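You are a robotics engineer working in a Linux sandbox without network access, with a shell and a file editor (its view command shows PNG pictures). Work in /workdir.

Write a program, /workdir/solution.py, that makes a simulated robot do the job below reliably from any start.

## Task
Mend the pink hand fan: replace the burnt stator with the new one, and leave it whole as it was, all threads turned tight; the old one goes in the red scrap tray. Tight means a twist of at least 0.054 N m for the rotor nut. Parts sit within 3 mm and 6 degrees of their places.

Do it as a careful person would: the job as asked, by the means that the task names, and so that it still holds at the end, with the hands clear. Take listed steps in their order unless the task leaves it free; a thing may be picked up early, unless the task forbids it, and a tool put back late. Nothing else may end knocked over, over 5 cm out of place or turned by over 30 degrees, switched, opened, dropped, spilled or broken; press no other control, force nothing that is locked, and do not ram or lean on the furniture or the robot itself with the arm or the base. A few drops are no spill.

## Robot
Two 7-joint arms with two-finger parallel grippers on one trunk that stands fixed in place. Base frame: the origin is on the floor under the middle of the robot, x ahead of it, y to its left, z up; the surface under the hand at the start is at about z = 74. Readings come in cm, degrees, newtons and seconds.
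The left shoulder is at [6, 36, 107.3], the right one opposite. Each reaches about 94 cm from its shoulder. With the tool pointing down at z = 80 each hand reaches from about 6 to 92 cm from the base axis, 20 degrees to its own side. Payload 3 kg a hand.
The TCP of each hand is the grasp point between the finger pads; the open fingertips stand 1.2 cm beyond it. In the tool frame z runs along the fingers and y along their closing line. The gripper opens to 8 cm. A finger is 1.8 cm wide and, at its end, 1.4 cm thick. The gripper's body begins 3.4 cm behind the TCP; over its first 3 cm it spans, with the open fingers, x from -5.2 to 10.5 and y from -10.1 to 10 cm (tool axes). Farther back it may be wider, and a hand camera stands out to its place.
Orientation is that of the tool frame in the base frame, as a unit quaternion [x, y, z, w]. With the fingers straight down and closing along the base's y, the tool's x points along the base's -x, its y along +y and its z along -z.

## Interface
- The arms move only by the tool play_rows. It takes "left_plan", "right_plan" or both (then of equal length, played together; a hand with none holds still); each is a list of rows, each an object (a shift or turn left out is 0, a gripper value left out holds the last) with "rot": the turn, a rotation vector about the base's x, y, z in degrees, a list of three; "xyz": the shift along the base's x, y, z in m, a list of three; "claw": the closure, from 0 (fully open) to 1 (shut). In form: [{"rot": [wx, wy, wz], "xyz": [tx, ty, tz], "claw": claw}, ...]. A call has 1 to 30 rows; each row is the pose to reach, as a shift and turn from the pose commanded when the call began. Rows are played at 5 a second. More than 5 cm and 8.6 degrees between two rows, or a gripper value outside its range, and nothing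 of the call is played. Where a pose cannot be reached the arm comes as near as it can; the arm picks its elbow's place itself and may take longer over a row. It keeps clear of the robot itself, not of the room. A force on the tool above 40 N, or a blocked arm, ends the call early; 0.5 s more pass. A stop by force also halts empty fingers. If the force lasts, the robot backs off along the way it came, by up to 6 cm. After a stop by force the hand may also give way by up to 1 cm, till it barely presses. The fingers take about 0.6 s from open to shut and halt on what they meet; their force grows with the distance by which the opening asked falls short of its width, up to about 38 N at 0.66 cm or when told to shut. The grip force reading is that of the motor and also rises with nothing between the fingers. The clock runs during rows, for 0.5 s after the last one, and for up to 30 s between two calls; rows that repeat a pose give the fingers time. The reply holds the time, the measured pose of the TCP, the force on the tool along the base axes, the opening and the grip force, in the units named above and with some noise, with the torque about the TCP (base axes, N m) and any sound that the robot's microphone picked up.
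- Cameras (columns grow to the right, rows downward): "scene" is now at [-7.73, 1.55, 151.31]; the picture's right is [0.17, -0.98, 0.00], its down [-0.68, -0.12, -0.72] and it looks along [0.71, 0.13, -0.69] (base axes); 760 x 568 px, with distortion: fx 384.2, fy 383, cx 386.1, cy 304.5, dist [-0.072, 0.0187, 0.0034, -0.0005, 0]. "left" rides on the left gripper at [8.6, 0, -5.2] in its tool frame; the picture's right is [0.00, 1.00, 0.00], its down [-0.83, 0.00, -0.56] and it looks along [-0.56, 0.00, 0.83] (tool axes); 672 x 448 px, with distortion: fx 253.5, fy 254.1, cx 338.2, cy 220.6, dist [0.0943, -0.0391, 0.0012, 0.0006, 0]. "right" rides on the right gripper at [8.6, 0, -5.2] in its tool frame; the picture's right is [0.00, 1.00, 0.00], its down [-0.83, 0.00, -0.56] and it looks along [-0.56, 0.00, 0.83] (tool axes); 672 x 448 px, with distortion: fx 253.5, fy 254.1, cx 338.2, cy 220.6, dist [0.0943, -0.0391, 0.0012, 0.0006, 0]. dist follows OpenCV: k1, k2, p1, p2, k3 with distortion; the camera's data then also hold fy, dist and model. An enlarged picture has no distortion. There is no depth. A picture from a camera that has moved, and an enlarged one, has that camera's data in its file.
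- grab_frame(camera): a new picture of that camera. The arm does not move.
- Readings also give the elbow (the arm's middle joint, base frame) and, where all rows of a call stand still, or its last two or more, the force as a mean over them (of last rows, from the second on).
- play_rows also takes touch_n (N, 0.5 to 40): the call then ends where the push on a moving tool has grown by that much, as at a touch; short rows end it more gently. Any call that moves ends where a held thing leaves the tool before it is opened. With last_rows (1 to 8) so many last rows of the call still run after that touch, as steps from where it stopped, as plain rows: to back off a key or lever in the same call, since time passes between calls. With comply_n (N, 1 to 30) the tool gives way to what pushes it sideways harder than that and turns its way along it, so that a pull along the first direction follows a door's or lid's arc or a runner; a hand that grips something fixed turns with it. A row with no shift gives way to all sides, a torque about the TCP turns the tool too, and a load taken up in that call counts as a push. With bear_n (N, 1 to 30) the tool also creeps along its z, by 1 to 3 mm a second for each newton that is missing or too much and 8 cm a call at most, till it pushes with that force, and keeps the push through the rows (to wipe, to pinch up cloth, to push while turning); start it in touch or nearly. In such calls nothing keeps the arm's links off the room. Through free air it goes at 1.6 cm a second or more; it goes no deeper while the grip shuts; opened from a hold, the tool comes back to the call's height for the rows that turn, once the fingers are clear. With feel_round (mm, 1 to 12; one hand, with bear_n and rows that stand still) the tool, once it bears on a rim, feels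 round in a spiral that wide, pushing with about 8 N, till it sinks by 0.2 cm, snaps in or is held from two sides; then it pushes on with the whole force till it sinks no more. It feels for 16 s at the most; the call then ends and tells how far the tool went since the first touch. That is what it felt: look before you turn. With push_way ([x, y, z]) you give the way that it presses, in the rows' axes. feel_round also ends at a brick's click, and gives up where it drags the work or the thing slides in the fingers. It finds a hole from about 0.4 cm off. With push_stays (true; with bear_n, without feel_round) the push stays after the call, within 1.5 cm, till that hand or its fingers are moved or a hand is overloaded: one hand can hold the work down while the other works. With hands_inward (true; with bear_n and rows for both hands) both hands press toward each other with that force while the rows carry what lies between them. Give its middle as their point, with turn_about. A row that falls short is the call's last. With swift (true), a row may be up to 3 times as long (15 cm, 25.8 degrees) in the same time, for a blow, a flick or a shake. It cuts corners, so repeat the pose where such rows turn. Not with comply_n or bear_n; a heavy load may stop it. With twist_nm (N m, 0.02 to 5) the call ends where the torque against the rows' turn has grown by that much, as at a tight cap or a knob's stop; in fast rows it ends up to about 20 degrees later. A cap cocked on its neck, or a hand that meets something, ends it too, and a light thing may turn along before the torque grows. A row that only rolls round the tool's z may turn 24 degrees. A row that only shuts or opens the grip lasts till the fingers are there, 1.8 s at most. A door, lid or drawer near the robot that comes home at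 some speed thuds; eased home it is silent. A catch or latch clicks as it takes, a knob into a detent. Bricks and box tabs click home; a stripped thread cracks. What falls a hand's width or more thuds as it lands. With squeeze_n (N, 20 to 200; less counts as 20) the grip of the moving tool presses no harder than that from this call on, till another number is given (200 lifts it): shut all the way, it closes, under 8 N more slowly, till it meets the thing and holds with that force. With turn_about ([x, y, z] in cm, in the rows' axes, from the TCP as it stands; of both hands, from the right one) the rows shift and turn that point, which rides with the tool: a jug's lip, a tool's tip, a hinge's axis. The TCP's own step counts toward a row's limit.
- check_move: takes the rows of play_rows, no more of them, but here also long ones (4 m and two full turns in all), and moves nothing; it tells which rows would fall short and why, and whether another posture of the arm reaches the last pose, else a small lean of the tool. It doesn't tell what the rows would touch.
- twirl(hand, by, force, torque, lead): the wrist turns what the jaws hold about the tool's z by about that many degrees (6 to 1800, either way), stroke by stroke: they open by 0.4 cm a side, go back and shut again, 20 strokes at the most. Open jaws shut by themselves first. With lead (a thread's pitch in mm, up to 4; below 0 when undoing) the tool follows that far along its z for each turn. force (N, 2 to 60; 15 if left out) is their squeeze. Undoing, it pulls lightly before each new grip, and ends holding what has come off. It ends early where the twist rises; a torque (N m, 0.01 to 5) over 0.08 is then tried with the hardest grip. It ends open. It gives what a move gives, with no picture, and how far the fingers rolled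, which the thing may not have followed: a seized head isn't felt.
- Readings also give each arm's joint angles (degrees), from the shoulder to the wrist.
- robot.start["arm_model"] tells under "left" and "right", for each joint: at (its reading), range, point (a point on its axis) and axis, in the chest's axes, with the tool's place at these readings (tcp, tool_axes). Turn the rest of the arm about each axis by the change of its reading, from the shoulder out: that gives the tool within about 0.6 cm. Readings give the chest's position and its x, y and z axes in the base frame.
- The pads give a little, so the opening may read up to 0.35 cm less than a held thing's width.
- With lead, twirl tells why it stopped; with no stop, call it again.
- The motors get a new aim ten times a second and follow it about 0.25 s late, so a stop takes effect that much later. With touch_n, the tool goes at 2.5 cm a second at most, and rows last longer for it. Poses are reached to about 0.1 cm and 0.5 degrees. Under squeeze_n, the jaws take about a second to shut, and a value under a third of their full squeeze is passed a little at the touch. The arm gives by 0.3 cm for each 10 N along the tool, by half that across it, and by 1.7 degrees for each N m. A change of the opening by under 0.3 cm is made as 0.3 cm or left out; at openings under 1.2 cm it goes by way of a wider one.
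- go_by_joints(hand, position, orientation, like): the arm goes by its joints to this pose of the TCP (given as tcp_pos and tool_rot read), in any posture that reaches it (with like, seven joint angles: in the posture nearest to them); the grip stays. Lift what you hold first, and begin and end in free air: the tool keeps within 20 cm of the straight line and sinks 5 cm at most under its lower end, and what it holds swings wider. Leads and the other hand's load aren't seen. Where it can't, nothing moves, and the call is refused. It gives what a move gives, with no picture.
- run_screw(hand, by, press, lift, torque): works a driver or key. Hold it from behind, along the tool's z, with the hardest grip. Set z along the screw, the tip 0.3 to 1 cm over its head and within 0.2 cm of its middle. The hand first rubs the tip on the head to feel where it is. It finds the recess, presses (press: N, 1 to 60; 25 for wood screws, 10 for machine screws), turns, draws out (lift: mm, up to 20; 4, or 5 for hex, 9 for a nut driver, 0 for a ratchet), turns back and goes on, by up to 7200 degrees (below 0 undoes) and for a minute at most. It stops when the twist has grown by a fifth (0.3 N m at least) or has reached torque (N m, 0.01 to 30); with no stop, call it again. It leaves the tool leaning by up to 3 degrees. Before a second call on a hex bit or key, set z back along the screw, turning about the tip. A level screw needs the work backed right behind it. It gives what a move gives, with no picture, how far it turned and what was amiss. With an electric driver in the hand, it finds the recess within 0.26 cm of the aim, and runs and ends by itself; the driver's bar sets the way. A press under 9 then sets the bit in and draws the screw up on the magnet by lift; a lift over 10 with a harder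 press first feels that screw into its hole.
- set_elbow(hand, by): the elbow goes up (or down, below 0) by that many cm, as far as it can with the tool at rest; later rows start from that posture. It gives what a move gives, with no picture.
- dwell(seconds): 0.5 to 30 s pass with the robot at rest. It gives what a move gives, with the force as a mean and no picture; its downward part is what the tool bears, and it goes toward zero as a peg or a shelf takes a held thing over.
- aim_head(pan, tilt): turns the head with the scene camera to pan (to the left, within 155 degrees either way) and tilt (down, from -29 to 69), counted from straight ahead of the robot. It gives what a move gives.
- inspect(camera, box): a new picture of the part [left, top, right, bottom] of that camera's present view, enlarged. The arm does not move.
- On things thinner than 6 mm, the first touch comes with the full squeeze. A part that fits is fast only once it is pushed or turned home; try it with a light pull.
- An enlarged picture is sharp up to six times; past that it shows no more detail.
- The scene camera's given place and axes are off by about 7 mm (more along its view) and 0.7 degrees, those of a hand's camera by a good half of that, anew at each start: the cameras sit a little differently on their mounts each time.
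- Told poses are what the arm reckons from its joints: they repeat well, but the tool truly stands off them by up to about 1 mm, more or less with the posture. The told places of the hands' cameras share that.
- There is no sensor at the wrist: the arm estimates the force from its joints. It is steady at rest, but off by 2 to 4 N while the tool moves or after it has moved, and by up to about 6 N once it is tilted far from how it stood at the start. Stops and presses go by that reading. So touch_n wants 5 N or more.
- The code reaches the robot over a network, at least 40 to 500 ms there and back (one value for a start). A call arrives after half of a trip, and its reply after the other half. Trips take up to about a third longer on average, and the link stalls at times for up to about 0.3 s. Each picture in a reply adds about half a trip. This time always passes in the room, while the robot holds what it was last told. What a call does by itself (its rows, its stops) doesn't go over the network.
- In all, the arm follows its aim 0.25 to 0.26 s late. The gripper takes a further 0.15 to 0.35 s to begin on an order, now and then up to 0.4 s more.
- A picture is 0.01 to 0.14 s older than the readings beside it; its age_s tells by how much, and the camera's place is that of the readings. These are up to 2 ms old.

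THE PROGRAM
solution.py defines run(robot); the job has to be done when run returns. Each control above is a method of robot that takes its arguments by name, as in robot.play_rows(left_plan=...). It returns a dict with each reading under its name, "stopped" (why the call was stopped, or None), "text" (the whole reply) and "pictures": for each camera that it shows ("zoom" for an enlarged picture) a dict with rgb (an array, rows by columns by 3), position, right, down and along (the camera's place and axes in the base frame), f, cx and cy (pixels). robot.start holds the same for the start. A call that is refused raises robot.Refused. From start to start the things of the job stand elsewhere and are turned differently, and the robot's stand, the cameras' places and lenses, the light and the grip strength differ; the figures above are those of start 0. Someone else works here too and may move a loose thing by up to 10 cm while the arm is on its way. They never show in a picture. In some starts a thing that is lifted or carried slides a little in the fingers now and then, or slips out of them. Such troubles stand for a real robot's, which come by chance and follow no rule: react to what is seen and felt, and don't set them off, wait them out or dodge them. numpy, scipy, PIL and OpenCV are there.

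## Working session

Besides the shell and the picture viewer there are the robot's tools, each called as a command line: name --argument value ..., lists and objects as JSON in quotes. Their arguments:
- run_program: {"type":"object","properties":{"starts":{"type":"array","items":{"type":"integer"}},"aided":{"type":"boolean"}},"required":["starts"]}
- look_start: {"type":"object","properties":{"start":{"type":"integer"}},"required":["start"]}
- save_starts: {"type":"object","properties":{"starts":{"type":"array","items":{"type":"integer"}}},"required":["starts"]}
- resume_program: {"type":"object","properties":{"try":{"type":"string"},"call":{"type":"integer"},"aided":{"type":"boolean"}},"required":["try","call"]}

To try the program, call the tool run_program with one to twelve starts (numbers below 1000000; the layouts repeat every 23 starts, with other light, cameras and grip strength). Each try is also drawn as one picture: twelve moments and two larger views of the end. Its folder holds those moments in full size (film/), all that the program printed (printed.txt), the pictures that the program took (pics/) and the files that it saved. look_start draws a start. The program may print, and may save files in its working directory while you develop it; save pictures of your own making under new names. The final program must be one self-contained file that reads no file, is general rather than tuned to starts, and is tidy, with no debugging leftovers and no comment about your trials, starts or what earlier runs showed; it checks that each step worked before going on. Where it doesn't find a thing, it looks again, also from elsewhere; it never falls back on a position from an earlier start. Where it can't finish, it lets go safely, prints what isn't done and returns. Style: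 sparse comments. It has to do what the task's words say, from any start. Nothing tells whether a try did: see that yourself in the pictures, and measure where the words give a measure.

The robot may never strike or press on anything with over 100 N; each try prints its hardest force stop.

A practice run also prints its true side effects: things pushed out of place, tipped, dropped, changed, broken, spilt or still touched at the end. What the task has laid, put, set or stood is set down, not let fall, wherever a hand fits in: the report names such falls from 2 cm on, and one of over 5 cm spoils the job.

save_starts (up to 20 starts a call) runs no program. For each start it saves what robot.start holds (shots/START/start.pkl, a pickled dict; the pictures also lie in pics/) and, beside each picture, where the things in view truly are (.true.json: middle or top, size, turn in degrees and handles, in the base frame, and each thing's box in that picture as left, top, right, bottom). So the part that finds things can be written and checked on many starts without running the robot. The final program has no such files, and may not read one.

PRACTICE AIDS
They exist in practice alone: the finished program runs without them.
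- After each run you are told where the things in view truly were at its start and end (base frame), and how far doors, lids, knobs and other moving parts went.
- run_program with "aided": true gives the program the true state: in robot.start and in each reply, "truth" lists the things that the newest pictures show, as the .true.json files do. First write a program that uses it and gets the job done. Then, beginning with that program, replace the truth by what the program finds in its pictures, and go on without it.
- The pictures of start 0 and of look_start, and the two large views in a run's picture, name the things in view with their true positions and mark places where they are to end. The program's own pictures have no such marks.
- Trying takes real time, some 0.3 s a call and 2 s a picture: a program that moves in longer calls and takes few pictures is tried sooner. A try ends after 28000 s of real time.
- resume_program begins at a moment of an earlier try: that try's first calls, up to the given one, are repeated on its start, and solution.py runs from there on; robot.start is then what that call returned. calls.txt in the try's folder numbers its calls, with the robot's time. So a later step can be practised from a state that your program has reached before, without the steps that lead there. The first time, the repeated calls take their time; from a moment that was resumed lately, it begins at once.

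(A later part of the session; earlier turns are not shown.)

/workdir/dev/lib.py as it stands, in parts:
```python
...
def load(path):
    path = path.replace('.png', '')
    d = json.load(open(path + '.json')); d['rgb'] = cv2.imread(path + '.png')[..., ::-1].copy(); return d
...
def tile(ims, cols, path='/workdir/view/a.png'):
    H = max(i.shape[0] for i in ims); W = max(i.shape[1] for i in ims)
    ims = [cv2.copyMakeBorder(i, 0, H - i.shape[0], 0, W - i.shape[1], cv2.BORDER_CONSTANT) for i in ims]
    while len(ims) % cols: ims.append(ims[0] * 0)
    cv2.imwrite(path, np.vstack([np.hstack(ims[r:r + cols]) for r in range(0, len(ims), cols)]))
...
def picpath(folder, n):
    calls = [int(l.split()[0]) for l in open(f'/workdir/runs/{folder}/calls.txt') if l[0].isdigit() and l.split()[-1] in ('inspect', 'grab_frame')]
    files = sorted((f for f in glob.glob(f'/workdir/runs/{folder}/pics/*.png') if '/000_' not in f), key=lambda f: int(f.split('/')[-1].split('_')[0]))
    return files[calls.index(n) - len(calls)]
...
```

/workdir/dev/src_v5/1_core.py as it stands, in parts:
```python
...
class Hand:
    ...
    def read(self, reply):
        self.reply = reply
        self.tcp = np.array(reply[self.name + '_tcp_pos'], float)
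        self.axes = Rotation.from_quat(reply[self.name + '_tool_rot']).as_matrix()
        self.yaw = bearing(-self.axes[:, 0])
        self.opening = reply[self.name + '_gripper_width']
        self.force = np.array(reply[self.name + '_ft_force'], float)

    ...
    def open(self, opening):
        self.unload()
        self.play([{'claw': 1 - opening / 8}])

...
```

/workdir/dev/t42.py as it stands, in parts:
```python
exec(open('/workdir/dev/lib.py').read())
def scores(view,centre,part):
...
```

```bash
cd /workdir; cat src/1_core.py; sed -n 195,260p runs/062_start225/calls.txt
```

```text
"""Replace the burnt stator of the pink hand fan and close the fan again.

Lengths are in cm and angles in degrees, in the base frame unless said otherwise.
"""
import copy
import time
from collections import defaultdict, namedtuple
from contextlib import suppress
from itertools import product

import cv2
import numpy as np
from scipy.ndimage import gaussian_filter, gaussian_filter1d, maximum_filter
from scipy.optimize import least_squares
from scipy.spatial.transform import Rotation

BENCH, BENCH_FRONT = 74.0, 35.0
UP = np.array([0.0, 0.0, 1.0])
NO_ERROR = np.zeros(6)


class Trouble(Exception):
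    """A step can't be done."""


class Mishap(Trouble):
    """The part in work is not where it should be, and was last near the given place."""

    def __init__(self, message, place):
        super().__init__(message)
        self.place = place


def at(xy, z):
    return np.array([xy[0], xy[1], z], float)


def way(angle):
    a = np.radians(angle)
    return np.stack([np.cos(a), np.sin(a), 0 * a], -1)


def bearing(v):
    return np.degrees(np.arctan2(v[1], v[0]))


def apart(a, b):
    return np.linalg.norm(np.asarray(a)[..., :2] - np.asarray(b)[..., :2], axis=-1)


def unit(v):
    return v / np.linalg.norm(v)


def tilt(normal):
    return np.degrees(np.arctan2(np.hypot(*normal[:2]), normal[2]))


def tipped(normal):
    """Axes with z along the normal and a level y."""
    return Rotation.from_euler('ZY', [bearing(normal), tilt(normal)], degrees=True).as_matrix()


def wrap(angle, period=360.0):
    return (angle + period / 2) % period - period / 2


def attitude(yaw, lean=0.0, roll=0.0):
    """Tool axes. All zero: fingers down, camera toward the robot; lean tips the fingers toward the yaw."""
    return Rotation.from_euler('ZYZ', [yaw, -lean, roll], degrees=True).as_matrix() @ np.diag([-1.0, 1.0, -1.0])


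def circle(radius, height=0.0, arc=180, step=0, count=72):
    """Edge points of a level circle: x, y, z, the bearing of the normal, how far round from the
    far side the edge shows, and the sign of the outward step in brightness (0 for either)."""
    return np.array([[*(radius * way(b))[:2], height, b, arc, step] for b in np.arange(count) * 360 / count])


def rectangle(length, width):
    sides = zip((0, 90, 180, 270), (length, width) * 2, (width, length) * 2)
    return np.array([[*(out / 2 * way(b) + t * long * way(b + 90))[:2], 0, b, 180, 0]
                     for b, out, long in sides for t in np.linspace(-0.45, 0.45, 20)])


# A face of a part: its edges, and the radius and the range of redness of a plain ring on it.
Face = namedtuple('Face', 'outline ring tint')
GREY, GREEN, BROWN, COPPER = (-0.12, 0.18), (-9, -0.12), (-0.2, 0.5), (-0.12, 9)


class Part:
    """A round part. Its place and its outline refer to the middle of its top face; a second face is its underside.
    Step is the grain in which it is looked for, and above the height of the TCP over the top in a grip.
    A pattern (depth under the top, radii, repeats in a turn, arc in view) shows how it is turned."""

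    def __init__(self, name, faces, step, radius, height, seat, width, opening, above, pattern=None):
        self.name, self.faces, self.outline, self.step, self.pattern = name, faces, faces[0].outline, step, pattern
        self.radius, self.height, self.seat = radius, height, BENCH + seat
        self.width, self.opening, self.above = width, opening, above


GUARD = Part('guard', [Face(np.r_[circle(3.75, -1.18, step=1), circle(4.59, -1.25, arc=100), circle(1.43, count=36),
                                  circle(1.55, -0.12, count=36)], 1.0, GREY)],
             step=0.04, radius=4.6, height=1.9, seat=6.55, width=3.0, opening=4.8, above=0.5)
NUT = Part('nut', [Face(np.r_[circle(0.726), circle(0.868, -0.14)], 0.55, GREY),
                   Face(np.r_[circle(0.27, count=48), circle(0.88)], 0.57, GREY)],
           step=0.02, radius=1.0, height=1.0, seat=5.92, width=1.82, opening=2.8, above=0.45)
ROTOR = Part('rotor', [Face(np.r_[circle(0.284, -0.03, step=1, count=36), circle(1.42),
                                  circle(1.52, -0.1)], 0.85, GREY)],
             step=0.025, radius=3.6, height=1.95, seat=4.75, width=2.96, opening=4.0, above=0.52,
             pattern=(1.3, [2.8, 3.0, 3.2], 5, 180))
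STATOR_TOP = np.r_[circle(0.44, step=1, count=36), circle(0.6, step=-1, count=36),
                   circle(1.03, step=1, count=48), circle(1.18, step=-1, count=48)]
STATOR_BOARD = np.r_[circle(0.42, count=36), circle(1.2, count=48)]
BURNT, NEW = (Part(name, [Face(STATOR_TOP, 0.8, coils), Face(STATOR_BOARD, 0.8, board)], step=0.025, radius=1.2,
                   height=1.03, seat=3.71, width=2.3, opening=3.2, above=0.42, pattern=(0, [1.08, 1.13], 6, 150))
              for name, coils, board in (('burnt stator', BROWN, BROWN), ('new stator', COPPER, GREEN)))
LABEL, LABEL_Z, LABEL_TO_AXIS = rectangle(3.0, 2.1), BENCH + 4.4, 9.8
RIM, RIM_Z = np.r_[circle(4.03, step=1, count=120), circle(4.52, 0.06, arc=70)], BENCH + 4.95
BASKET_Z, SHAFT_TOP, PITCH, THREAD = BENCH + 1.6, BENCH + 5.7, 0.08, 6 * 360
NUT_START = NUT.seat + PITCH * THREAD / 360


class View:
    """A picture with its camera, corrected by the camera's mounting error."""

    def __init__(self, picture, error=NO_ERROR):
        self.picture = picture
        self.rgb = cv2.GaussianBlur(np.asarray(picture['rgb'], np.float32), (0, 0), 0.7)
        self.focal = np.array([picture['f'], picture.get('fy', picture['f'])])
        self.middle = np.array([picture['cx'], picture['cy']])
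        self.dist = np.array(picture.get('dist', np.zeros(5)), float)
        self.told = Rotation.from_matrix(np.array([picture[k] for k in ('right', 'down', 'along')]).T).as_matrix()
        self.correct(error)

    def correct(self, error):
        self.origin = np.array(self.picture['position'], float) + self.told @ error[:3]
        self.axes = self.told @ Rotation.from_rotvec(error[3:], degrees=True).as_matrix()

    def rays(self, points):
        return (np.asarray(points, float) - self.origin) @ self.axes

    def onto(self, rays, z):
        d = rays @ self.axes.T
        return self.origin + d * ((z - self.origin[2]) / d[..., 2:])

    def pixels(self, points):
        return project(self.rays(points), self.focal, self.middle, self.dist)

    def sample(self, points):
        """Colours at a 2-d array of points; NaN outside the picture."""
        uv = self.pixels(points).astype(np.float32)
        return cv2.remap(self.rgb, uv[..., 0], uv[..., 1], cv2.INTER_LINEAR, borderValue=[np.nan] * 3)


def project(rays, focal, middle, dist):
    x, y = np.moveaxis(np.clip(rays[..., :2] / np.maximum(rays[..., 2:], 1e-3), -3, 3), -1, 0)
    k1, k2, p1, p2, _ = dist
    r = np.minimum(x * x + y * y, 2.6)
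    g = 1 + r * (k1 + r * k2)
    return np.stack([x * g + 2 * p1 * x * y + p2 * (r + 2 * x * x),
                     y * g + 2 * p2 * x * y + p1 * (r + 2 * y * y)], -1) * focal + middle


def path(poses, step):
    """Straight lines through poses (x, y, z, yaw, lean, roll), cut into rows; the first pose is left out."""
    pieces = []
    for start, end in zip(poses, poses[1:]):
        shift, turn = np.linalg.norm((end - start)[:3]), np.abs(end - start)[3:].sum()
        rolling = turn > 100 and shift < 0.3 and not (start[4] or end[4])
        count = max(1, int(np.ceil(max(shift / step, turn / (20 if rolling else 7.5)) - 1e-6)))
        pieces.append(np.linspace(start, end, count + 1)[1:])
    return np.concatenate(pieces)


class Hand:
    """One arm. It moves to absolute poses, and adds to twists how far it turns the parts that it holds."""

    def __init__(self, robot, name, twists):
        self.robot, self.name, self.twists = robot, name, twists
        self.side = 1 if name == 'left' else -1
        self.shoulder = np.array(robot.start['chest position']) + robot.start['arm_model'][name]['point'][0]
        self.read(robot.start)
        self.aim, self.aim_axes = self.tcp, self.axes
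        self.angles = np.array([self.yaw, 0.0, 0.0])
        self.lens = View(robot.start['pictures'][name])
        self.mount = (self.lens.origin - self.tcp) @ self.axes, self.axes.T @ self.lens.told
        self.error = NO_ERROR
        self.load, self.held, self.hang = None, np.zeros(3), 0.0

    def read(self, reply):
        self.reply = reply
        self.tcp = np.array(reply[self.name + '_tcp_pos'], float)
        self.axes = Rotation.from_quat(reply[self.name + '_tool_rot']).as_matrix()
        self.yaw = bearing(-self.axes[:, 0])
        self.opening = reply[self.name + '_gripper_width']
        self.force = np.array(reply[self.name + '_ft_force'], float)

    def heard(self, *sounds):
        lines = [line for line in self.reply['text'].splitlines() if 'heard' in line]
        return any(sound in line for line in lines for sound in sounds)

    def play(self, rows, **options):
        self.read(self.robot.play_rows(**{self.name + '_plan': rows}, **options))
        stopped = self.reply['stopped']
        if stopped or 'bear_n' in options:
            self.aim, self.aim_axes = self.tcp, self.axes
        if self.load and (self.opening < self.load.width - 0.45 or 'left the tool' in (stopped or '')):
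            self.aim, self.aim_axes = self.tcp, self.axes
            raise Mishap(f'the {self.unload().name} slipped out of the fingers', self.tcp)
        return stopped

    def unload(self):
        part, self.load = self.load, None
        if part:
            self.twists[part] += self.yaw
        return part

    def row(self, pose, opening):
        turn = Rotation.from_matrix(attitude(*pose[3:]) @ self.aim_axes.T)
        row = {'xyz': ((pose[:3] - self.aim) / 100).tolist(), 'rot': turn.as_rotvec(degrees=True).tolist()}
        return row if opening is None else {**row, 'claw': 1 - opening / 8}

    def follow(self, poses, opening=None, **options):
        """Play the poses; returns whether something stopped the hand on its way."""
        for batch in np.array_split(poses, -(-len(poses) // 30)):
            try:
                stopped = self.play([self.row(pose, opening) for pose in batch], **options)
            finally:
                passed = [*batch[::-1, 3:], self.angles]
                self.angles = min(passed, key=lambda a: np.linalg.norm(attitude(*a) - self.axes))
            place = batch[-1, :3]
            if stopped or np.linalg.norm(self.tcp - place) > 0.6:
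                self.aim, self.aim_axes = self.tcp, self.axes
                return True
            self.angles = batch[-1, 3:]
            self.aim, self.aim_axes = place + 0.3 * (self.tcp - place), attitude(*self.angles)
        return False

    def move(self, point=None, yaw=None, lean=None, roll=None, step=4.0, **options):
        angles = [old if new is None else new for old, new in zip(self.angles, (yaw, lean, roll))]
        end = np.r_[self.aim if point is None else point, angles]
        return self.follow(path([np.r_[self.aim, self.angles], end], step), **options)

    def held_up(self):
        return Trouble(f'the {self.name} hand was held up: {self.reply["stopped"] or "out of reach"}')

    def go(self, *pose, **options):
        if self.move(*pose, **options):
            raise self.held_up()

    def lower(self, z, step=0.15):
        """Sink till the hand touches something or the TCP is at z; returns whether it touched."""
        return self.move(at(self.aim, z), step=step, touch_n=5)

    def open(self, opening):
        self.unload()
        self.play([{'claw': 1 - opening / 8}])

    def grip(self, part, squeeze=20):
        self.play([{'claw': 1.0}], squeeze_n=squeeze)
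        if abs(self.opening - part.width) < 0.25:
            self.load, self.held, self.hang = part, np.array([0, 0, part.above]), part.above + part.height
            self.twists[part] -= self.yaw
        return self.load is part

    def spare_reach(self, point, axes):
        """How much farther the wrist could get from the shoulder in that pose."""
        to_shoulder = self.shoulder - (point - 20.7 * axes[:, 2])
        along = to_shoulder @ axes[:, 2]
        return 71.9 - np.hypot(np.sqrt((to_shoulder ** 2).sum(-1) - along ** 2) - 8.8, along)

    def yaw_range(self, point):
        return sorted(bearing(point - self.shoulder) + self.side * np.array([80, -180]))

    def view(self, take):
        """Take a picture once the hand has settled; it also tells where the hand has come to rest."""
        time.sleep(0.3)
        picture = take()
        view = View(picture, self.error)
        self.axes = view.told @ self.mount[1].T
        self.tcp = picture['position'] - self.axes @ self.mount[0]
        return view

    def look(self):
        return self.view(lambda: self.robot.grab_frame(camera=self.name)['pictures'][self.name])

    def zoom(self, point, radius):
        """An enlarged picture of what lies within radius of the point."""
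        ray = ((point - self.tcp) @ self.axes - self.mount[0]) @ self.mount[1]
        height, width = self.lens.rgb.shape[:2]
        size = np.array([width, height])
        half = np.clip(self.lens.focal[0] * radius / ray[2] / height, 1 / 12, 1 / 2) * size
        middle = np.clip(project(ray, self.lens.focal, self.lens.middle, self.lens.dist), half, size - half)
        box = np.r_[middle - half, middle + half].round().astype(int).tolist()
        return self.view(lambda: self.robot.inspect(camera=self.name, box=box)['pictures']['zoom'])
195 444.6 s play_rows
196 447.7 s play_rows
197 449.5 s play_rows
198 451.2 s play_rows
199 451.8 s inspect
200 456.5 s play_rows
201 457.1 s inspect
202 458.5 s play_rows
203 461.4 s play_rows
204 461.9 s inspect
205 465.6 s play_rows
206 466.9 s play_rows
207 467.5 s inspect
208 472.3 s play_rows
209 474.2 s play_rows
```

```bash
cd /workdir; sed -n 270,360p src/4_job.py; cat dev/sheet.py; cat dev/build.sh; cat dev/hook.py; cat dev/xinv.py
```

```text
        self.lies[part] = spot

    def fetch(self, hand, part):
        """Get the loose part upright into the hand, by way of a nearer place if it lies awkwardly."""
        for _ in range(10):
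            blocks = self.blocks(without=part)
            plans = {h: plan_grip(h, part, [self.lies[part]], blocks, self.heading) for h in self.hands}
            taker = max(plans, key=lambda h: plans[h][0] + (h is hand))
            merit, _, yaw, lean = plans[taker]
            if merit == -np.inf:
                raise Trouble(f'the {part.name} lies out of reach')
            self.use(taker)
            if self.pick(taker, part, yaw, lean):
                if taker is hand and not lean:
                    return
                self.park(taker, hand)
        raise Trouble(f'the {part.name} could not be picked up')

    def pick(self, hand, part, yaw, lean):
        spot = at(self.lies[part], BENCH + part.height)
        hand.open(part.opening + 2)
        self.travel(hand, at(grip_point(spot, part, yaw, lean), spot[2] + 5), yaw, lean)
        seen = self.sight(hand, part, spot, 1.0)
        if seen.share < 0.35 or upside_down(seen, part):
            self.seek(part, spot)
            return False
        self.lies[part] = seen.centre
        if apart(seen.centre, spot) > 0.6:
            return False
        if part in self.marks:
            turned = bright_bearing(seen.view, seen.centre, *part.pattern) - self.marks[part]
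            self.twists[part] += wrap(turned - self.twists[part], 360 / part.pattern[2])
        point = grip_point(seen.centre, part, yaw, lean)
        hand.go(at(point, hand.aim[2]), opening=part.opening)
        if not self.close_on(hand, part, point):
            return False
        del self.lies[part]
        self.lift(hand)
        return True

    def close_on(self, hand, part, point, squeeze=20):
        """Come down on the part with open fingers and grip it."""
        hand.move(point, step=0.4, touch_n=6)
        opening = hand.opening
        if hand.tcp[2] < point[2] + 0.3:
            if hand.grip(part, squeeze):
                return True
            hand.open(opening)
        hand.move(hand.aim + 3 * UP, step=1)
        return False

    def lift(self, hand, by=2.0):
        hand.go(hand.aim + by * UP, step=0.4)

    def in_hand(self):
        """Measure where the held part sits between the fingers; returns the height of its top."""
        hand, part = self.worker, self.worker.load
        seen = self.sight(hand, part, hand.tcp + hand.axes @ hand.held, 0.5, depth=0.45)
        if seen.share > 0.25:
            hand.held = (seen.centre - hand.tcp) @ hand.axes
        return (hand.tcp + hand.axes @ hand.held)[2]


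class Repair(Bench):
    """The work on the fan."""

    def __init__(self, robot):
        super().__init__(robot)
        self.handle_held = False
        self.nut_out = 0

    def find_axis(self):
        """Measure the basket's rim from above."""
        hand, near = self.worker, at(self.axis, RIM_Z)
        self.use(hand)
        for height, turn in ((13, 0), (15, 0), (14, -160)):
            self.travel(hand, at(near, BENCH + height), self.heading + turn * hand.side)
            hand.open(6.5)
            if GUARD in self.fitted:
                seen = self.sight(hand, GUARD, at(near, GUARD.seat), 0.8)
            else:
                seen = Sighting(hand.zoom(near, 5.3), RIM, near, 0.7, 0.08, step=0.04)
            if seen.share > 0.3:
                self.axis = seen.centre
                if self.fitted[-1:] == [NUT] and ROTOR not in self.marks:
                    self.marks[ROTOR] = bright_bearing(seen.view, at(self.axis, ROTOR.seat), *ROTOR.pattern)
                return seen
        raise Trouble('the fan is not where it was')

    def take_hold(self):
        """The other hand presses the handle into the nest, behind the button."""
import sys, glob, cv2, numpy as np
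d=sys.argv[1]; lo,hi=int(sys.argv[2]),int(sys.argv[3])
fs=[f for f in sorted(glob.glob(d+'/pics/*.png')) if lo<=int(f.split('/')[-1][:3])<=hi]
ims=[]
for f in fs:
    im=cv2.resize(cv2.imread(f),(240,160),interpolation=cv2.INTER_AREA)
    cv2.putText(im,f.split('/')[-1][:3],(3,14),0,0.5,(0,255,255),1); ims.append(im)
while len(ims)%7: ims.append(ims[0]*0)
cv2.imwrite('view/sheet.png',np.vstack([np.hstack(ims[i:i+7]) for i in range(0,len(ims),7)]))
print(len(fs))
#!/bin/sh
cd /workdir && cat src/*.py > solution.py
if [ "$1" != "final" ]; then cat dev/hook.py $1 >> solution.py; fi
python -c "import ast;ast.parse(open('/workdir/solution.py').read())"


# ---- development hook ----
import functools, traceback
np.set_printoptions(precision=2, suppress=True, linewidth=200)
_S = {'depth': 0, 'truth': {}, 't': 0, 'n': 0}
_NAMES = {'guard': 'front guard', 'nut': 'rotor nut', 'rotor': 'white rotor', 'burnt stator': 'burnt stator', 'new stator': 'new stator'}


def _say(*a):
    with open('log.txt', 'a') as f: print(f"[{_S['n']:4d} {_S['t']:6.1f}]" + ' ' * _S['depth'], *a, file=f)


def _fmt(a):
    if isinstance(a, (Part, Hand)): return a.name
    if isinstance(a, (float, np.floating)): return f'{a:.2f}'
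    if isinstance(a, Sighting): return f'<{a.centre} share {a.share:.2f} score {a.score:.2f}>'
    if isinstance(a, View): return 'view'
    if isinstance(a, (list, tuple)): return '(' + ', '.join(_fmt(x) for x in a) + ')'
    return str(a)


def _true(name):
    t = _S['truth'].get(name)
    if not t: return ''
    top = np.array(t['centre']) + [0, 0, t['size'][2] / 2]
    return f"true {top} yaw {t.get('yaw')} tilt {t.get('tilt')}"


class _Robot:
    def __init__(self, r):
        self._r, self.start, self.Refused = r, r.start, r.Refused
        self.resumed = "arm_model" not in r.start
        for t in r.start.get('truth', []): _S['truth'][t['name']] = t

    def __getattr__(self, k):
        f = getattr(self._r, k)
        def call(**kw):
            out = f(**kw)
            _S['n'] += 1; _S['t'] = out.get('time', _S['t'])
            for t in out.get('truth', []): _S['truth'][t['name']] = t
            heard = [l for l in out['text'].split('\n') if 'heard' in l]
            why = (out.get('stopped') or '').split('; the commanded')[0].replace('the force on the tool changed by as much as was asked', 'touch')
            if why or heard:
                h = 'left' if 'left_plan' in kw or kw.get('hand') == 'left' else 'right'
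                _say('  !', why[:140], heard or '', out.get(h + '_tcp_pos'), out.get(h + '_ft_force'))
            return out
        return call


import pickle, os
_SAVED = {}


class _P(pickle.Pickler):
    def persistent_id(self, o):
        if isinstance(o, Part): return ('part', o.name)
        if isinstance(o, _Robot): return ('robot',)
        if isinstance(o, type) and globals().get(o.__name__) is o: return ('cls', o.__name__)
        if o is NO_ERROR: return ('noerr',)
        if isinstance(o, View):
            if id(o) not in _SAVED:
                _SAVED[id(o)] = (f'view{len(_SAVED)}.pkl', o)
                pickle.dump((o.picture, o.origin, o.axes), open(_SAVED[id(o)][0], 'wb'))
            return ('view', _SAVED[id(o)][0])


def _load(robot, folder, n):
    class U(pickle.Unpickler):
        def persistent_load(self, k):
            if k[0] == 'part': return {p.name: p for p in (GUARD, NUT, ROTOR, BURNT, NEW)}[k[1]]
            if k[0] == 'robot': return robot
            if k[0] == 'cls': return globals()[k[1]]
            if k[0] == 'noerr': return NO_ERROR
            pic, origin, axes = pickle.load(open(f'/workdir/runs/{folder}/{k[1]}', 'rb'))
            v = View(pic); v.origin, v.axes = origin, axes
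            return v
    _S['n'] = n
    job = U(open(f'/workdir/runs/{folder}/state{n}.pkl', 'rb')).load()
    job.__dict__.setdefault('twists', defaultdict(float))
    for h in job.hands: h.__dict__.setdefault('hang', 0); h.twists = job.twists; h.yaw = h.angles[0]
    return job


def _dump(job):
    for h in job.hands: h.reply = {k: v for k, v in h.reply.items() if k not in ('pictures', 'truth')}
    if not os.path.exists(f"state{_S['n']}.pkl"): _P(open(f"state{_S['n']}.pkl", 'wb')).dump(job)


def _wrap(cls, name, enter=True):
    f = getattr(cls, name)
    @functools.wraps(f)
    def g(self, *a, **k):
        if enter: _say(name, *[_fmt(x) for x in a]); _dump(self)
        _S['depth'] += 1
        try:
            out = f(self, *a, **k)
        except Exception as e:
            if not getattr(e, 'told', 0): _say('raised', type(e).__name__, e); e.told = 1
            raise
        finally:
            _S['depth'] -= 1
        extra = ''
        if name == 'sight': extra = a[1].name + ' ' + _true(_NAMES[a[1].name])
        if name == 'find_axis': extra = f'{self.axis} ' + _true('pink hand fan')
        if name == 'survey': extra = f'{self.worker.name} axis {self.axis} head {self.heading:.1f} err {self.worker.error} tray {self.tray} fixed {[(b.centre[:2], round(b.heading), round(b.width, 1)) for b in self.fixed]}'
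        if name == 'in_hand': extra = f'held {self.worker.held}'
        if name == 'slide_on': extra = f'tcp {self.worker.tcp} f {self.worker.force}'
        if name in ('examine', 'identify'): extra = _true(_NAMES[a[0].name])
        if name == 'grip': extra = f'{self.opening} tcp {self.tcp}'
        if out is not None or extra: _say('=', name, _fmt(out) if out is not None else '', extra)
        return out
    setattr(cls, name, g)


for _c in (Bench, Repair):
    for _n in [n for n in vars(_c) if not n.startswith('_') and n not in ('blocks', 'fixture', 'travel', 'free_spots', 'stroke', 'rest', 'looks_around', 'use', 'hover', 'release', 'lift', 'insist', 'put_down', 'close_on', 'grip_fitted') and callable(getattr(_c, n))]:
        _wrap(_c, _n, enter=_n not in ('sight', 'find_axis', 'in_hand', 'seated', 'nut_holds', 'plan_scrap', 'scrapped'))
_si = Sighting.__init__


def _sinit(self, view, outline, *a, **k):
    _si(self, view, outline, *a, **k)
    if outline is RIM: _say('rim', _fmt(self))
Sighting.__init__ = _sinit
_fp, _pr = find_pose, plan_righting


def find_pose(views, part, middles, step):
    out = _fp(views, part, middles, step)
    _say('pose', f'{out[0]:.2f}', out[1], f'tilt {tilt(out[2]):.0f} to {bearing(out[2]):.0f}')
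    pickle.dump(dict(part=part.name, views=[(v.picture, v.origin, v.axes) for v in views], middles=middles, step=step, truth=_S['truth'].get(_NAMES[part.name])), open(f"pose{_S['n']}.pkl", 'wb'))
    return out


def plan_righting(*a):
    out = _pr(*a); _say('righting', a[0].name, _fmt(out)); return out
_run = run


def run(robot):
    try:
        globals().get('experiment', _run)(_Robot(robot))
    except Exception as e:
        _say(traceback.format_exc())
        print('EXC', type(e).__name__, e, [f.name for f in traceback.extract_tb(e.__traceback__) if f.name not in ('g', 'run')])
    T = _S['truth']
    if 'pink hand fan' in T:
        f = T['pink hand fan']; ax = np.array(f['centre']) + 4.15 * way(f['yaw'] + 90)
        _say('FINAL', ' | '.join(f"{k[:9]} {np.round(np.array(T[k]['centre']) - at(ax, 0), 1)} {T[k]['yaw'] - f['yaw']:.0f} t{T[k]['tilt']}" for k in _NAMES.values() if k in T))
    _say('END')

def experiment(robot):
    now = robot.start
    robot.start = pickle.load(open('/workdir/shots/210/start.pkl', 'rb'))
    job = Repair(robot)
    for h in job.hands:
        h.read(now); h.aim, h.aim_axes, h.angles = h.tcp, h.axes, np.array([h.yaw, 0., 0.])
    robot.grab_frame(camera='scene')
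    _say(_true('new stator'))
    for p in (GUARD, NUT, ROTOR):
        t = _S['truth'].get(_NAMES[p.name])
        if t: job.lies[p] = at(t['centre'], BENCH + p.height)
    job.fitted = []
    job.find_axis_real = True
    job.survey()
    job.insist(job.fit, NEW)
    job.true_up(NEW)
    job.stand_back()
```

```bash
cd /workdir; cat src/2_vision.py; cat dev/lib.py; sed -n 150,210p runs/062_start225/calls.txt | tr '\n' ';'
```

```text
def grid(centre, half, step):
    g = np.arange(-round(half / step), round(half / step) + 1) * step
    return centre + np.stack([*np.meshgrid(g, g, indexing='ij'), np.zeros((len(g), len(g)))], -1)


def gradients(rgb, sigma=1):
    """Slopes of the colours' logarithms along the two axes of a picture."""
    level = np.log(rgb + 20)
    return [12 * sigma * np.nan_to_num(gaussian_filter(level, (sigma, sigma, 0), order=order))
            for order in ((1, 0, 0), (0, 1, 0))]


def redness(rgb):
    return np.log((rgb[..., 0] + 8) / (rgb[..., 1] + 8))


def blueness(rgb):
    return np.log((rgb[..., 2] + 8) / (rgb[..., 1] + 8))


def is_mat(rgb):
    return (redness(rgb) < -0.17) & (blueness(rgb) < 0.17)


def blobs(mask):
    count, labels = cv2.connectedComponents(mask.astype(np.uint8))
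    return [labels == i for i in range(1, count)]


def find_fixture(view):
    """Rough place of the red label on the fan's handle and the fan's heading, or None."""
    points = grid(np.array([65, 0, LABEL_Z]), 45, 0.25)
    rgb = view.sample(points)
    along, across = np.meshgrid(np.arange(-10, 16.5, 1), np.arange(-10, 10.5, 1))
    plate = (np.abs(across) < 5.5) & (along > -5.5)
    around = (np.abs(across) > 7.5) | (along < -7.5)
    red = gaussian_filter(np.nan_to_num(redness(rgb)), 3)
    best, found = 1.6, None
    for label in points[(red == maximum_filter(red, 15)) & (red > 0.1)]:
        for heading in range(-60, 61, 4):
            mat = is_mat(view.sample(at(label, BENCH + 0.5) + along[..., None] * way(heading)
                                     + across[..., None] * way(heading + 90)))
            score = 1 - mat[plate].mean() + mat[around].mean() - abs(heading) / 2000
            if score > best:
                best, found = score, (label, heading)
    return found


def facing(outline, view, centre, turn):
    """Offsets, normals and brightness steps of the edge points that show in this view."""
    angle = np.abs(wrap(outline[:, 3] + turn - bearing(centre - view.origin)))
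    shown = outline[angle <= outline[:, 4]]
    return Rotation.from_euler('z', turn, degrees=True).apply(shown[:, :3]), way(shown[:, 3] + turn), shown[:, 5]


def search(view, outline, near, within, turns, step):
    """The best match of the outline on a level grid around near: score, centre and turn."""
    k = int(within / step)
    half = (k + 2) * step + np.linalg.norm(outline[:, :2], axis=1).max()
    slopes = {height: gradients(view.sample(grid(near + height * UP, half, step))) for height in set(outline[:, 2])}
    best = (-1, near, 0)
    for turn in turns:
        offsets, normals, signs = facing(outline, view, near, turn)
        total = 0
        for offset, (nx, ny, _), sign in zip(offsets, normals, signs):
            i, j = round(half / step) + np.round(offset[:2] / step).astype(int)
            height = min(slopes, key=lambda h: abs(h - offset[2]))
            dx, dy = (s[i - k:i + k + 1, j - k:j + k + 1] for s in slopes[height])
            across, along = dx * nx + dy * ny, dy * nx - dx * ny
            strength = np.maximum(sign * across.mean(2), 0) if sign else np.abs(across).max(2)
            total = total + np.tanh(strength) - 0.7 * np.tanh(np.abs(along).max(2))
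        i, j = np.unravel_index(total.argmax(), total.shape)
        if total.max() / len(signs) > best[0]:
            best = (total.max() / len(signs), near + step * np.array([i - k, j - k, 0]), turn)
    return best


def trace(view, points, normals, signs, reach):
    """The picture's edges next to the points, along their normals, and which of them were found."""
    step = np.linalg.norm(points.mean(0) - view.origin) / view.focal[0] / 2
    shifts = np.arange(-int(reach / step) - 6, int(reach / step) + 7) * step
    tangents = np.cross(UP, normals)
    profiles = np.mean([view.sample((points + t * step * tangents)[:, None] + shifts[:, None] * normals[:, None])
                        for t in (-4, -2, 0, 2, 4)], axis=0)
    slope = np.nan_to_num(gaussian_filter1d(profiles, 1.6, axis=1, order=1, mode='nearest'))
    strength = np.linalg.norm(slope, axis=2) * (signs[:, None] * slope.sum(2) >= 0)
    before, here, after = strength[:, :-2], strength[:, 1:-1], strength[:, 2:]
    nearness = np.exp(-(shifts[1:-1] / reach) ** 2) * (np.abs(shifts[1:-1]) <= reach)
    merit = ((here > before) & (here >= after) & (here > 0.6)) * np.sqrt(here) * nearness
    best = np.arange(len(points)), merit.argmax(1)
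    fraction = 0.5 * (before - after)[best] / np.minimum((before - 2 * here + after)[best], -1e-6)
    return points + normals * (shifts[1:-1][best[1]] + np.clip(fraction, -1, 1) * step)[:, None], merit[best] > 0


class Sighting:
    """Where an outline lies in a view. Its height is taken from its size as far as depth (cm) allows."""

    def __init__(self, view, outline, near, within, depth=0.02, turns=(0,), step=0.03):
        self.view, near = view, np.array(near, float)
        sight = (near - view.origin) / (near - view.origin)[2]
        size = np.linalg.norm(outline[:, :2], axis=1).max()
        rung = 2 * step * (view.origin - near)[2] / size
        lifts = np.arange(-int(depth / rung + 0.5), int(depth / rung + 0.5) + 1) * rung
        self.score, self.centre, self.turn = max(
            (search(view, outline, near + lift * sight, within, turns, step) for lift in lifts), key=lambda m: m[0])
        self.share = 0.0
        for reach in (3 * step, 2 * step, 1.3 * step):
            offsets, normals, signs = facing(outline, view, self.centre, self.turn)
            edges, found = trace(view, self.centre + offsets, normals, signs, reach)
            if found.sum() < 8:
                return
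            rays, offsets, normals = view.rays(edges[found]), offsets[found], normals[found]

            def misfit(x):
                expected = x[:3] + offsets + np.radians(x[3]) * np.cross(UP, offsets)
                shift = view.onto(rays, x[2] + offsets[:, 2:]) - expected
                return np.r_[(shift * normals).sum(1) / (step / 3), 3 * (x[2] - near[2]) / depth, x[3] / 5]

            fit = least_squares(misfit, np.r_[self.centre, 0], loss=robust_but_for(2))
            self.centre, self.turn = fit.x[:3], self.turn + fit.x[3]
            self.share = (np.abs(fit.fun[:-2]) < 1.5).sum() / len(signs)


def robust_but_for(last):
    """Cauchy loss for least_squares that leaves the last residuals, the priors, squared."""
    def loss(z):
        rho = np.array([np.log1p(z), 1 / (1 + z), -1 / (1 + z) ** 2])
        rho[:, -last:] = [z[-last:], np.ones(last), np.zeros(last)]
        return rho
    return loss


def mounting_error(sightings):
    """The camera's error of place and turn that makes its sightings of the label agree, and their scatter."""
    views, rays = [copy.copy(s.view) for s in sightings], [s.view.rays(s.centre) for s in sightings]

    def misfit(x):
        out = [x[:3] / 0.6, x[3:6] / 0.4]
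        for view, ray in zip(views, rays):
            view.correct(x[:6])
            off = view.rays(at(x[6:], LABEL_Z)) - ray
            out.append((off - 0.7 * ray * (ray @ off) / (ray @ ray)) / 0.015)
        return np.concatenate(out)

    fit = least_squares(misfit, np.r_[NO_ERROR, sightings[0].centre[:2]], loss='soft_l1', f_scale=2)
    return fit.x[:6], at(fit.x[6:], LABEL_Z), np.abs(fit.fun[6:]).max() * 0.015


def bright_bearing(view, top, depth, radii, order, arc=180):
    """Bearing of a bright place of a pattern that repeats order times round a ring, on the camera's side."""
    bearings = bearing(view.origin - top) + np.arange(-arc, arc, 2.0)
    level = np.log(view.sample(top - depth * UP + np.array(radii)[:, None, None] * way(bearings)).mean(2) + 20).mean(0)
    wave = np.nansum((level - np.nanmean(level)) * np.exp(1j * order * np.radians(bearings)))
    return np.degrees(np.angle(wave)) / order


def bench_plan(view, centre, half, step, z=BENCH):
    """Points of a level grid and their colours; NaN where the picture ends or the fingers begin."""
    points = grid(at(centre, z), half, step)
    rgb, rays = view.sample(points), view.rays(points)
    rgb[rays[..., 1] > 0.24 * rays[..., 2]] = np.nan
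    return points, rgb


def find_box(view, near, within, top, coloured, area):
    """Middle and long direction of a coloured box on the bench, or None."""
    masks = []
    for z in (top, BENCH + 0.2):
        points, rgb = bench_plan(view, near, within, 0.2, z)
        masks.append(cv2.morphologyEx(coloured(rgb).astype(np.uint8), cv2.MORPH_CLOSE, np.ones((3, 3))))
    for blob in sorted(blobs(masks[0] & masks[1]), key=np.sum, reverse=True)[:3]:
        middle, size, angle = cv2.minAreaRect(points[blob][:, :2].astype(np.float32))
        if 0.6 < size[0] * size[1] / area < 1.3 and blob.sum() * 0.2 ** 2 > 0.5 * area:
            return at(middle, BENCH), angle + (90 if size[1] > size[0] else 0)
    return None


def find_tray(view, near, within):
    return find_box(view, near, within, BENCH + 3, lambda rgb: redness(rgb) > 0.55, 125)


def dark_area(view, middle, long):
    """How much of the tray's floor is covered by something dark that is not red."""
    along, across = np.meshgrid(np.arange(-5.4, 5.5, 0.2), np.arange(-4, 4.1, 0.2))
    rgb = view.sample(at(middle, BENCH + 1.2) + along[..., None] * way(long) + across[..., None] * way(long + 90))
    return ((rgb[..., 0] < 0.5 * np.nanmedian(rgb[..., 0])) & (redness(rgb) < 0.7)).sum() * 0.2 ** 2


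def find_leaflet(view, axis, heading):
    """Middle, backward direction and half width of the foot of the stand behind the fan, or None."""
    ahead, across = np.meshgrid(np.arange(8, 26, 0.2), np.arange(-40, 40, 0.5))
    points = at(axis, BENCH) + ahead[..., None] * way(heading) + across[..., None] * way(heading + 90)
    rgb = view.sample(points)
    board = cv2.erode((~is_mat(rgb) & np.isfinite(rgb[..., 0])).astype(np.uint8), np.ones((1, 17)), anchor=(0, 0))
    rays = view.rays(points)
    board[rays[..., 1] > 0.24 * rays[..., 2]] = 0
    feet = np.array([p[b.argmax()] for p, b in zip(points, board) if b.any() and not b[0]])
    best = []
    for a, b in zip(feet, feet[16:]):
        on_line = feet[np.abs(np.cross(feet - a, b - a)[:, 2]) < 0.4 * apart(a, b)]
        best = max(best, on_line, key=len)
    if len(best) < 24:
        return None
    along = np.linalg.svd(best - best.mean(0))[2][0]
    ends = (best - best.mean(0)) @ along
    back = heading + wrap(bearing(along) + 90 - heading, 180)
    return best.mean(0) + along * (ends.min() + ends.max()) / 2, back, np.ptp(ends) / 2


def lumps(view, centre, part):
    """Places where something of about the part's size stands out from the plain mat, likeliest first."""
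    points, rgb = bench_plan(view, centre, 38, 0.2, BENCH + part.height / 2)
    dx, dy = gradients(rgb)
    xx, xy, yy = (gaussian_filter((a * b).sum(2), 3 * part.radius) for a, b in ((dx, dx), (dx, dy), (dy, dy)))
    score = xx + yy - np.hypot(xx - yy, 2 * xy)
    peaks = (score == maximum_filter(score, int(15 * part.radius))) & (score > 0.52)
    ring = (part.radius + np.array([1.2, 2]))[:, None, None] * way(np.arange(0, 360, 10))
    return [point for point in points[peaks][np.argsort(-score[peaks])]
            if (redness(view.sample(point + ring)) < -0.08).mean() > 0.55]


class EdgeMaps:
    """For each pixel of an undistorted view: how well an edge runs in each of twelve directions, and its redness."""

    def __init__(self, view, blur, near):
        dy, dx = gradients(view.rgb, blur * view.focal[0] / view.rays(near)[2])
        strength = np.array([np.tanh(np.abs(dx * c + dy * s).max(2)) for c, s, _ in way(np.arange(0, 180, 15))])
        layers = np.r_[np.roll(strength, 6, 0) - 0.7 * strength, [redness(view.rgb)]]
        self.view, self.layers = view, np.pad(layers, ((0, 0), (1, 1), (1, 1))).astype(np.float32)

    def look_up(self, middles, offsets, tangents=None):
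        """Edges along the tangents, or else the redness, at each offset from each middle."""
        view, layer = self.view, 12
        centres, offsets = view.rays(middles).astype(np.float32), (offsets @ view.axes).astype(np.float32)
        if tangents is not None:
            rays, tangents = centres.mean(0) + offsets, tangents @ view.axes
            layer = np.round(bearing((tangents - rays * tangents[:, 2:] / rays[:, 2:]).T) / 15).astype(int) % 12
        x, y, z = (centres[:, i, None] + offsets[:, i] for i in range(3))
        u = np.clip(x / z * view.focal[0] + view.middle[0] + 1.5, 0, self.layers.shape[2] - 1).astype(int)
        v = np.clip(y / z * view.focal[1] + view.middle[1] + 1.5, 0, self.layers.shape[1] - 1).astype(int)
        return self.layers[layer, v, u]


def pose_match(all_maps, part, middles, normal, thin=1):
    """How well the views show the part at each of the middles, its top facing along the normal."""
    total, count, off_colour, lift = 0, 60 / thin, [], part.height / 2 * UP
    for maps, (face, flip) in product(all_maps, zip(part.faces, (1, -1))):
        outline, axes = face.outline[::thin], tipped(normal) * [1, flip, flip]
        sight, walls = unit(maps.view.origin - middles.mean(0)), way(outline[:, 3]) @ axes.T
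        in_view = axes[:, 2] @ sight > 0.2
        shown = in_view | (apart(outline, 0 * UP) > 0.45 * part.width) & (walls @ sight > 0.2)
        edges = maps.look_up(middles, (outline[shown, :3] + lift) @ axes.T, np.cross(axes[:, 2], walls[shown]))
        total, count = total + edges.sum(1), count + shown.sum()
        if in_view:
            red = maps.look_up(middles, (face.ring * way(np.arange(0, 360, 10 * thin)) + lift) @ axes.T)
            off_colour.append((red != np.clip(red, *face.tint)).mean(1))
    return total / count - 0.5 * np.mean(off_colour or [1], axis=0)


def upside_down(seen, part):
    """Whether the sighting fits the part's underside better than its top, where that matters."""
    if part not in (NUT, NEW):
        return False
    maps, middle = [EdgeMaps(seen.view, 0.05, seen.centre)], seen.centre[None] - part.height / 2 * UP
    return pose_match(maps, part, middle, -UP)[0] > pose_match(maps, part, middle, UP)[0]


def find_pose(views, part, middles, step):
    """Score, middle and normal of the part's best match in any posture near one of the middles."""
    rises = 1 - (np.arange(120) + 0.5) / 60
    normals = np.r_[[UP, -UP], way(137.508 * np.arange(120)) * np.sqrt(1 - rises ** 2)[:, None] + rises[:, None] * UP]
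    coarse, fine = ([EdgeMaps(view, blur, middles.mean(0)) for view in views] for blur in (step / 2, 0.05))
    guesses, matches = [], []
    for normal in normals if len(part.faces) == 2 else normals[normals[:, 2] > 0.3]:
        scores = pose_match(coarse, part, middles, normal, thin=4)
        for _ in range(3):
            guesses.append((scores.max(), middles[scores.argmax()], normal))
            scores[np.linalg.norm(middles - guesses[-1][1], axis=1) < 1] = -1
    shifts = np.array(list(product((0, -1, 1), repeat=3)))
    for _, middle, normal in sorted(guesses, key=lambda g: -g[0])[:25]:
        for maps, size in zip([coarse] * 2 + [fine] * 5, (0.6, 0.4, 0.3, 0.3, 0.2, 0.15, 0.1)):
            places = middle + size * step * shifts
            leans = [unit(n) for n in normal + 0.25 * size * shifts[::3] @ tipped(normal).T]
            scores = np.array([pose_match(maps, part, places, lean) for lean in leans])
            i, j = np.unravel_index(scores.argmax(), scores.shape)
            normal, middle = leans[i], places[j]
        matches.append((scores.max(), middle, normal))
    return max(matches, key=lambda m: m[0])
import sys, json, glob, time
for _f in sorted(glob.glob('/workdir/src/*.py')): exec(compile(open(_f).read(), _f, 'exec'))
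np.set_printoptions(precision=3, suppress=True, linewidth=200)
def load(path):
    path = path.replace('.png', '')
    d = json.load(open(path + '.json')); d['rgb'] = cv2.imread(path + '.png')[..., ::-1].copy(); return d
def true0(s):
    return {t['name']: t for f in glob.glob(f'/workdir/shots/{s % 23}/pics/*.true.json') for t in json.load(open(f))['things']}
def overlay(v, items, pts=(), k=2):
    im = cv2.resize(v.picture['rgb'][..., ::-1], None, fx=k, fy=k, interpolation=cv2.INTER_CUBIC)
    for c, r in items:
        for p in v.pixels(c + r * way(np.arange(0, 360, 7.5))): cv2.circle(im, tuple(np.round((p + 0.5) * k - 0.5).astype(int).tolist()), 1, (0, 255, 0), -1)
    for q in pts:
        for p in v.pixels(q): cv2.circle(im, tuple(np.round((p + 0.5) * k - 0.5).astype(int).tolist()), 1, (255, 0, 0), -1)
    return im
def planim(v, c, half, n=500):
    return np.nan_to_num(v.sample(grid(np.array(c, float), half, 2 * half / n)))[::-1, ::-1, ::-1].astype(np.uint8).copy()
def tile(ims, cols, path='/workdir/view/a.png'):
    H = max(i.shape[0] for i in ims); W = max(i.shape[1] for i in ims)
    ims = [cv2.copyMakeBorder(i, 0, H - i.shape[0], 0, W - i.shape[1], cv2.BORDER_CONSTANT) for i in ims]
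    while len(ims) % cols: ims.append(ims[0] * 0)
    cv2.imwrite(path, np.vstack([np.hstack(ims[r:r + cols]) for r in range(0, len(ims), cols)]))
import pickle, re, os
def state(folder, n=None):
    if n is None: n = max(int(f.split('state')[-1][:-4]) for f in glob.glob(f'/workdir/runs/{folder}/state*.pkl'))
    class U(pickle.Unpickler):
        def persistent_load(self, k):
            if k[0] == 'part': return {p.name: p for p in (GUARD, NUT, ROTOR, BURNT, NEW)}[k[1]]
            if k[0] == 'robot': return None
            if k[0] == 'cls': return globals()[k[1]]
            if k[0] == 'noerr': return NO_ERROR
            pic, origin, axes = pickle.load(open(f'/workdir/runs/{folder}/{k[1]}', 'rb'))
            v = View(pic); v.origin, v.axes = origin, axes
            return v
    return U(open(f'/workdir/runs/{folder}/state{n}.pkl', 'rb')).load()
def pic(folder, n, error=NO_ERROR):
    return View(load(glob.glob(f'/workdir/runs/{folder}/pics/{n:03d}_*.png')[0]), error)
def tcp_of(view, hand):
    axes = view.told @ hand.mount[1].T
    return np.array(view.picture['position']) - axes @ hand.mount[0], axes
def picpath(folder, n):
    calls = [int(l.split()[0]) for l in open(f'/workdir/runs/{folder}/calls.txt') if l[0].isdigit() and l.split()[-1] in ('inspect', 'grab_frame')]
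    files = sorted((f for f in glob.glob(f'/workdir/runs/{folder}/pics/*.png') if '/000_' not in f), key=lambda f: int(f.split('/')[-1].split('_')[0]))
    return files[calls.index(n) - len(calls)]
def pic(folder, n, error=NO_ERROR):
    return View(load(picpath(folder, n)), error)
150 366.6 s play_rows;151 367.2 s inspect;152 372.0 s play_rows;153 372.6 s inspect;154 373.8 s play_rows;155 378.0 s play_rows;156 382.1 s play_rows;157 382.7 s inspect;158 384.1 s play_rows;159 385.8 s play_rows;160 387.2 s play_rows;161 388.2 s play_rows;162 388.7 s inspect;163 390.7 s play_rows;164 391.7 s play_rows;165 392.2 s inspect;166 392.9 s inspect;167 394.9 s play_rows;168 395.9 s play_rows;169 396.4 s inspect;170 398.0 s play_rows;171 401.3 s play_rows;172 401.8 s inspect;173 403.6 s play_rows;174 406.7 s play_rows;175 408.7 s play_rows;176 410.4 s play_rows;177 411.0 s inspect;178 415.5 s play_rows;179 416.0 s inspect;180 417.3 s play_rows;181 421.2 s play_rows;182 425.2 s play_rows;183 425.8 s inspect;184 427.9 s play_rows;185 429.7 s play_rows;186 431.0 s play_rows;187 431.9 s play_rows;188 432.5 s inspect;189 434.7 s play_rows;190 435.6 s play_rows;191 436.2 s inspect;192 438.7 s play_rows;193 442.0 s play_rows;194 442.5 s inspect;195 444.6 s play_rows;196 447.7 s play_rows;197 449.5 s play_rows;198 451.2 s play_rows;199 451.8 s inspect;200 456.5 s play_rows;201 457.1 s inspect;202 458.5 s play_rows;203 461.4 s play_rows;204 461.9 s inspect;205 465.6 s play_rows;206 466.9 s play_rows;207 467.5 s inspect;208 472.3 s play_rows;209 474.2 s play_rows;
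```

```bash
cd /workdir; ls runs/062_start225/pics/*.png | tail -12; cat > dev/t43.py <<'E'
exec(open('/workdir/dev/lib.py').read())
f='062_start225'
ims=[]
for n in (188,191,194,199,201,204,207):
    p=picpath(f,n); print(n,p)
    im=cv2.imread(p); im=cv2.resize(im,(504,336),interpolation=cv2.INTER_AREA)
    cv2.putText(im,str(n),(3,20),0,0.7,(0,255,255),2); ims.append(im)
    print(load(p)['position'])
tile(ims,3)
E
python dev/t43.py
```

```text
runs/062_start225/pics/205_zoom.png
runs/062_start225/pics/209_zoom.png
runs/062_start225/pics/214_zoom.png
runs/062_start225/pics/216_zoom.png
runs/062_start225/pics/221_zoom.png
runs/062_start225/pics/226_zoom.png
runs/062_start225/pics/229_zoom.png
runs/062_start225/pics/232_zoom.png
runs/062_start225/pics/238_zoom.png
runs/062_start225/pics/240_zoom.png
runs/062_start225/pics/243_zoom.png
runs/062_start225/pics/246_zoom.png
188 /workdir/runs/062_start225/pics/226_zoom.png
[70.14, 10.99, 89.07]
191 /workdir/runs/062_start225/pics/229_zoom.png
[70.17, 11.11, 92.1]
194 /workdir/runs/062_start225/pics/232_zoom.png
[66.14, 35.13, 85.09]
199 /workdir/runs/062_start225/pics/238_zoom.png
[66.03, 35.15, 82.57]
201 /workdir/runs/062_start225/pics/240_zoom.png
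[74.46, 3.43, 86.98]
204 /workdir/runs/062_start225/pics/243_zoom.png
[74.54, 3.44, 85.94]
207 /workdir/runs/062_start225/pics/246_zoom.png
[87.04, 8.5, 86.48]
```

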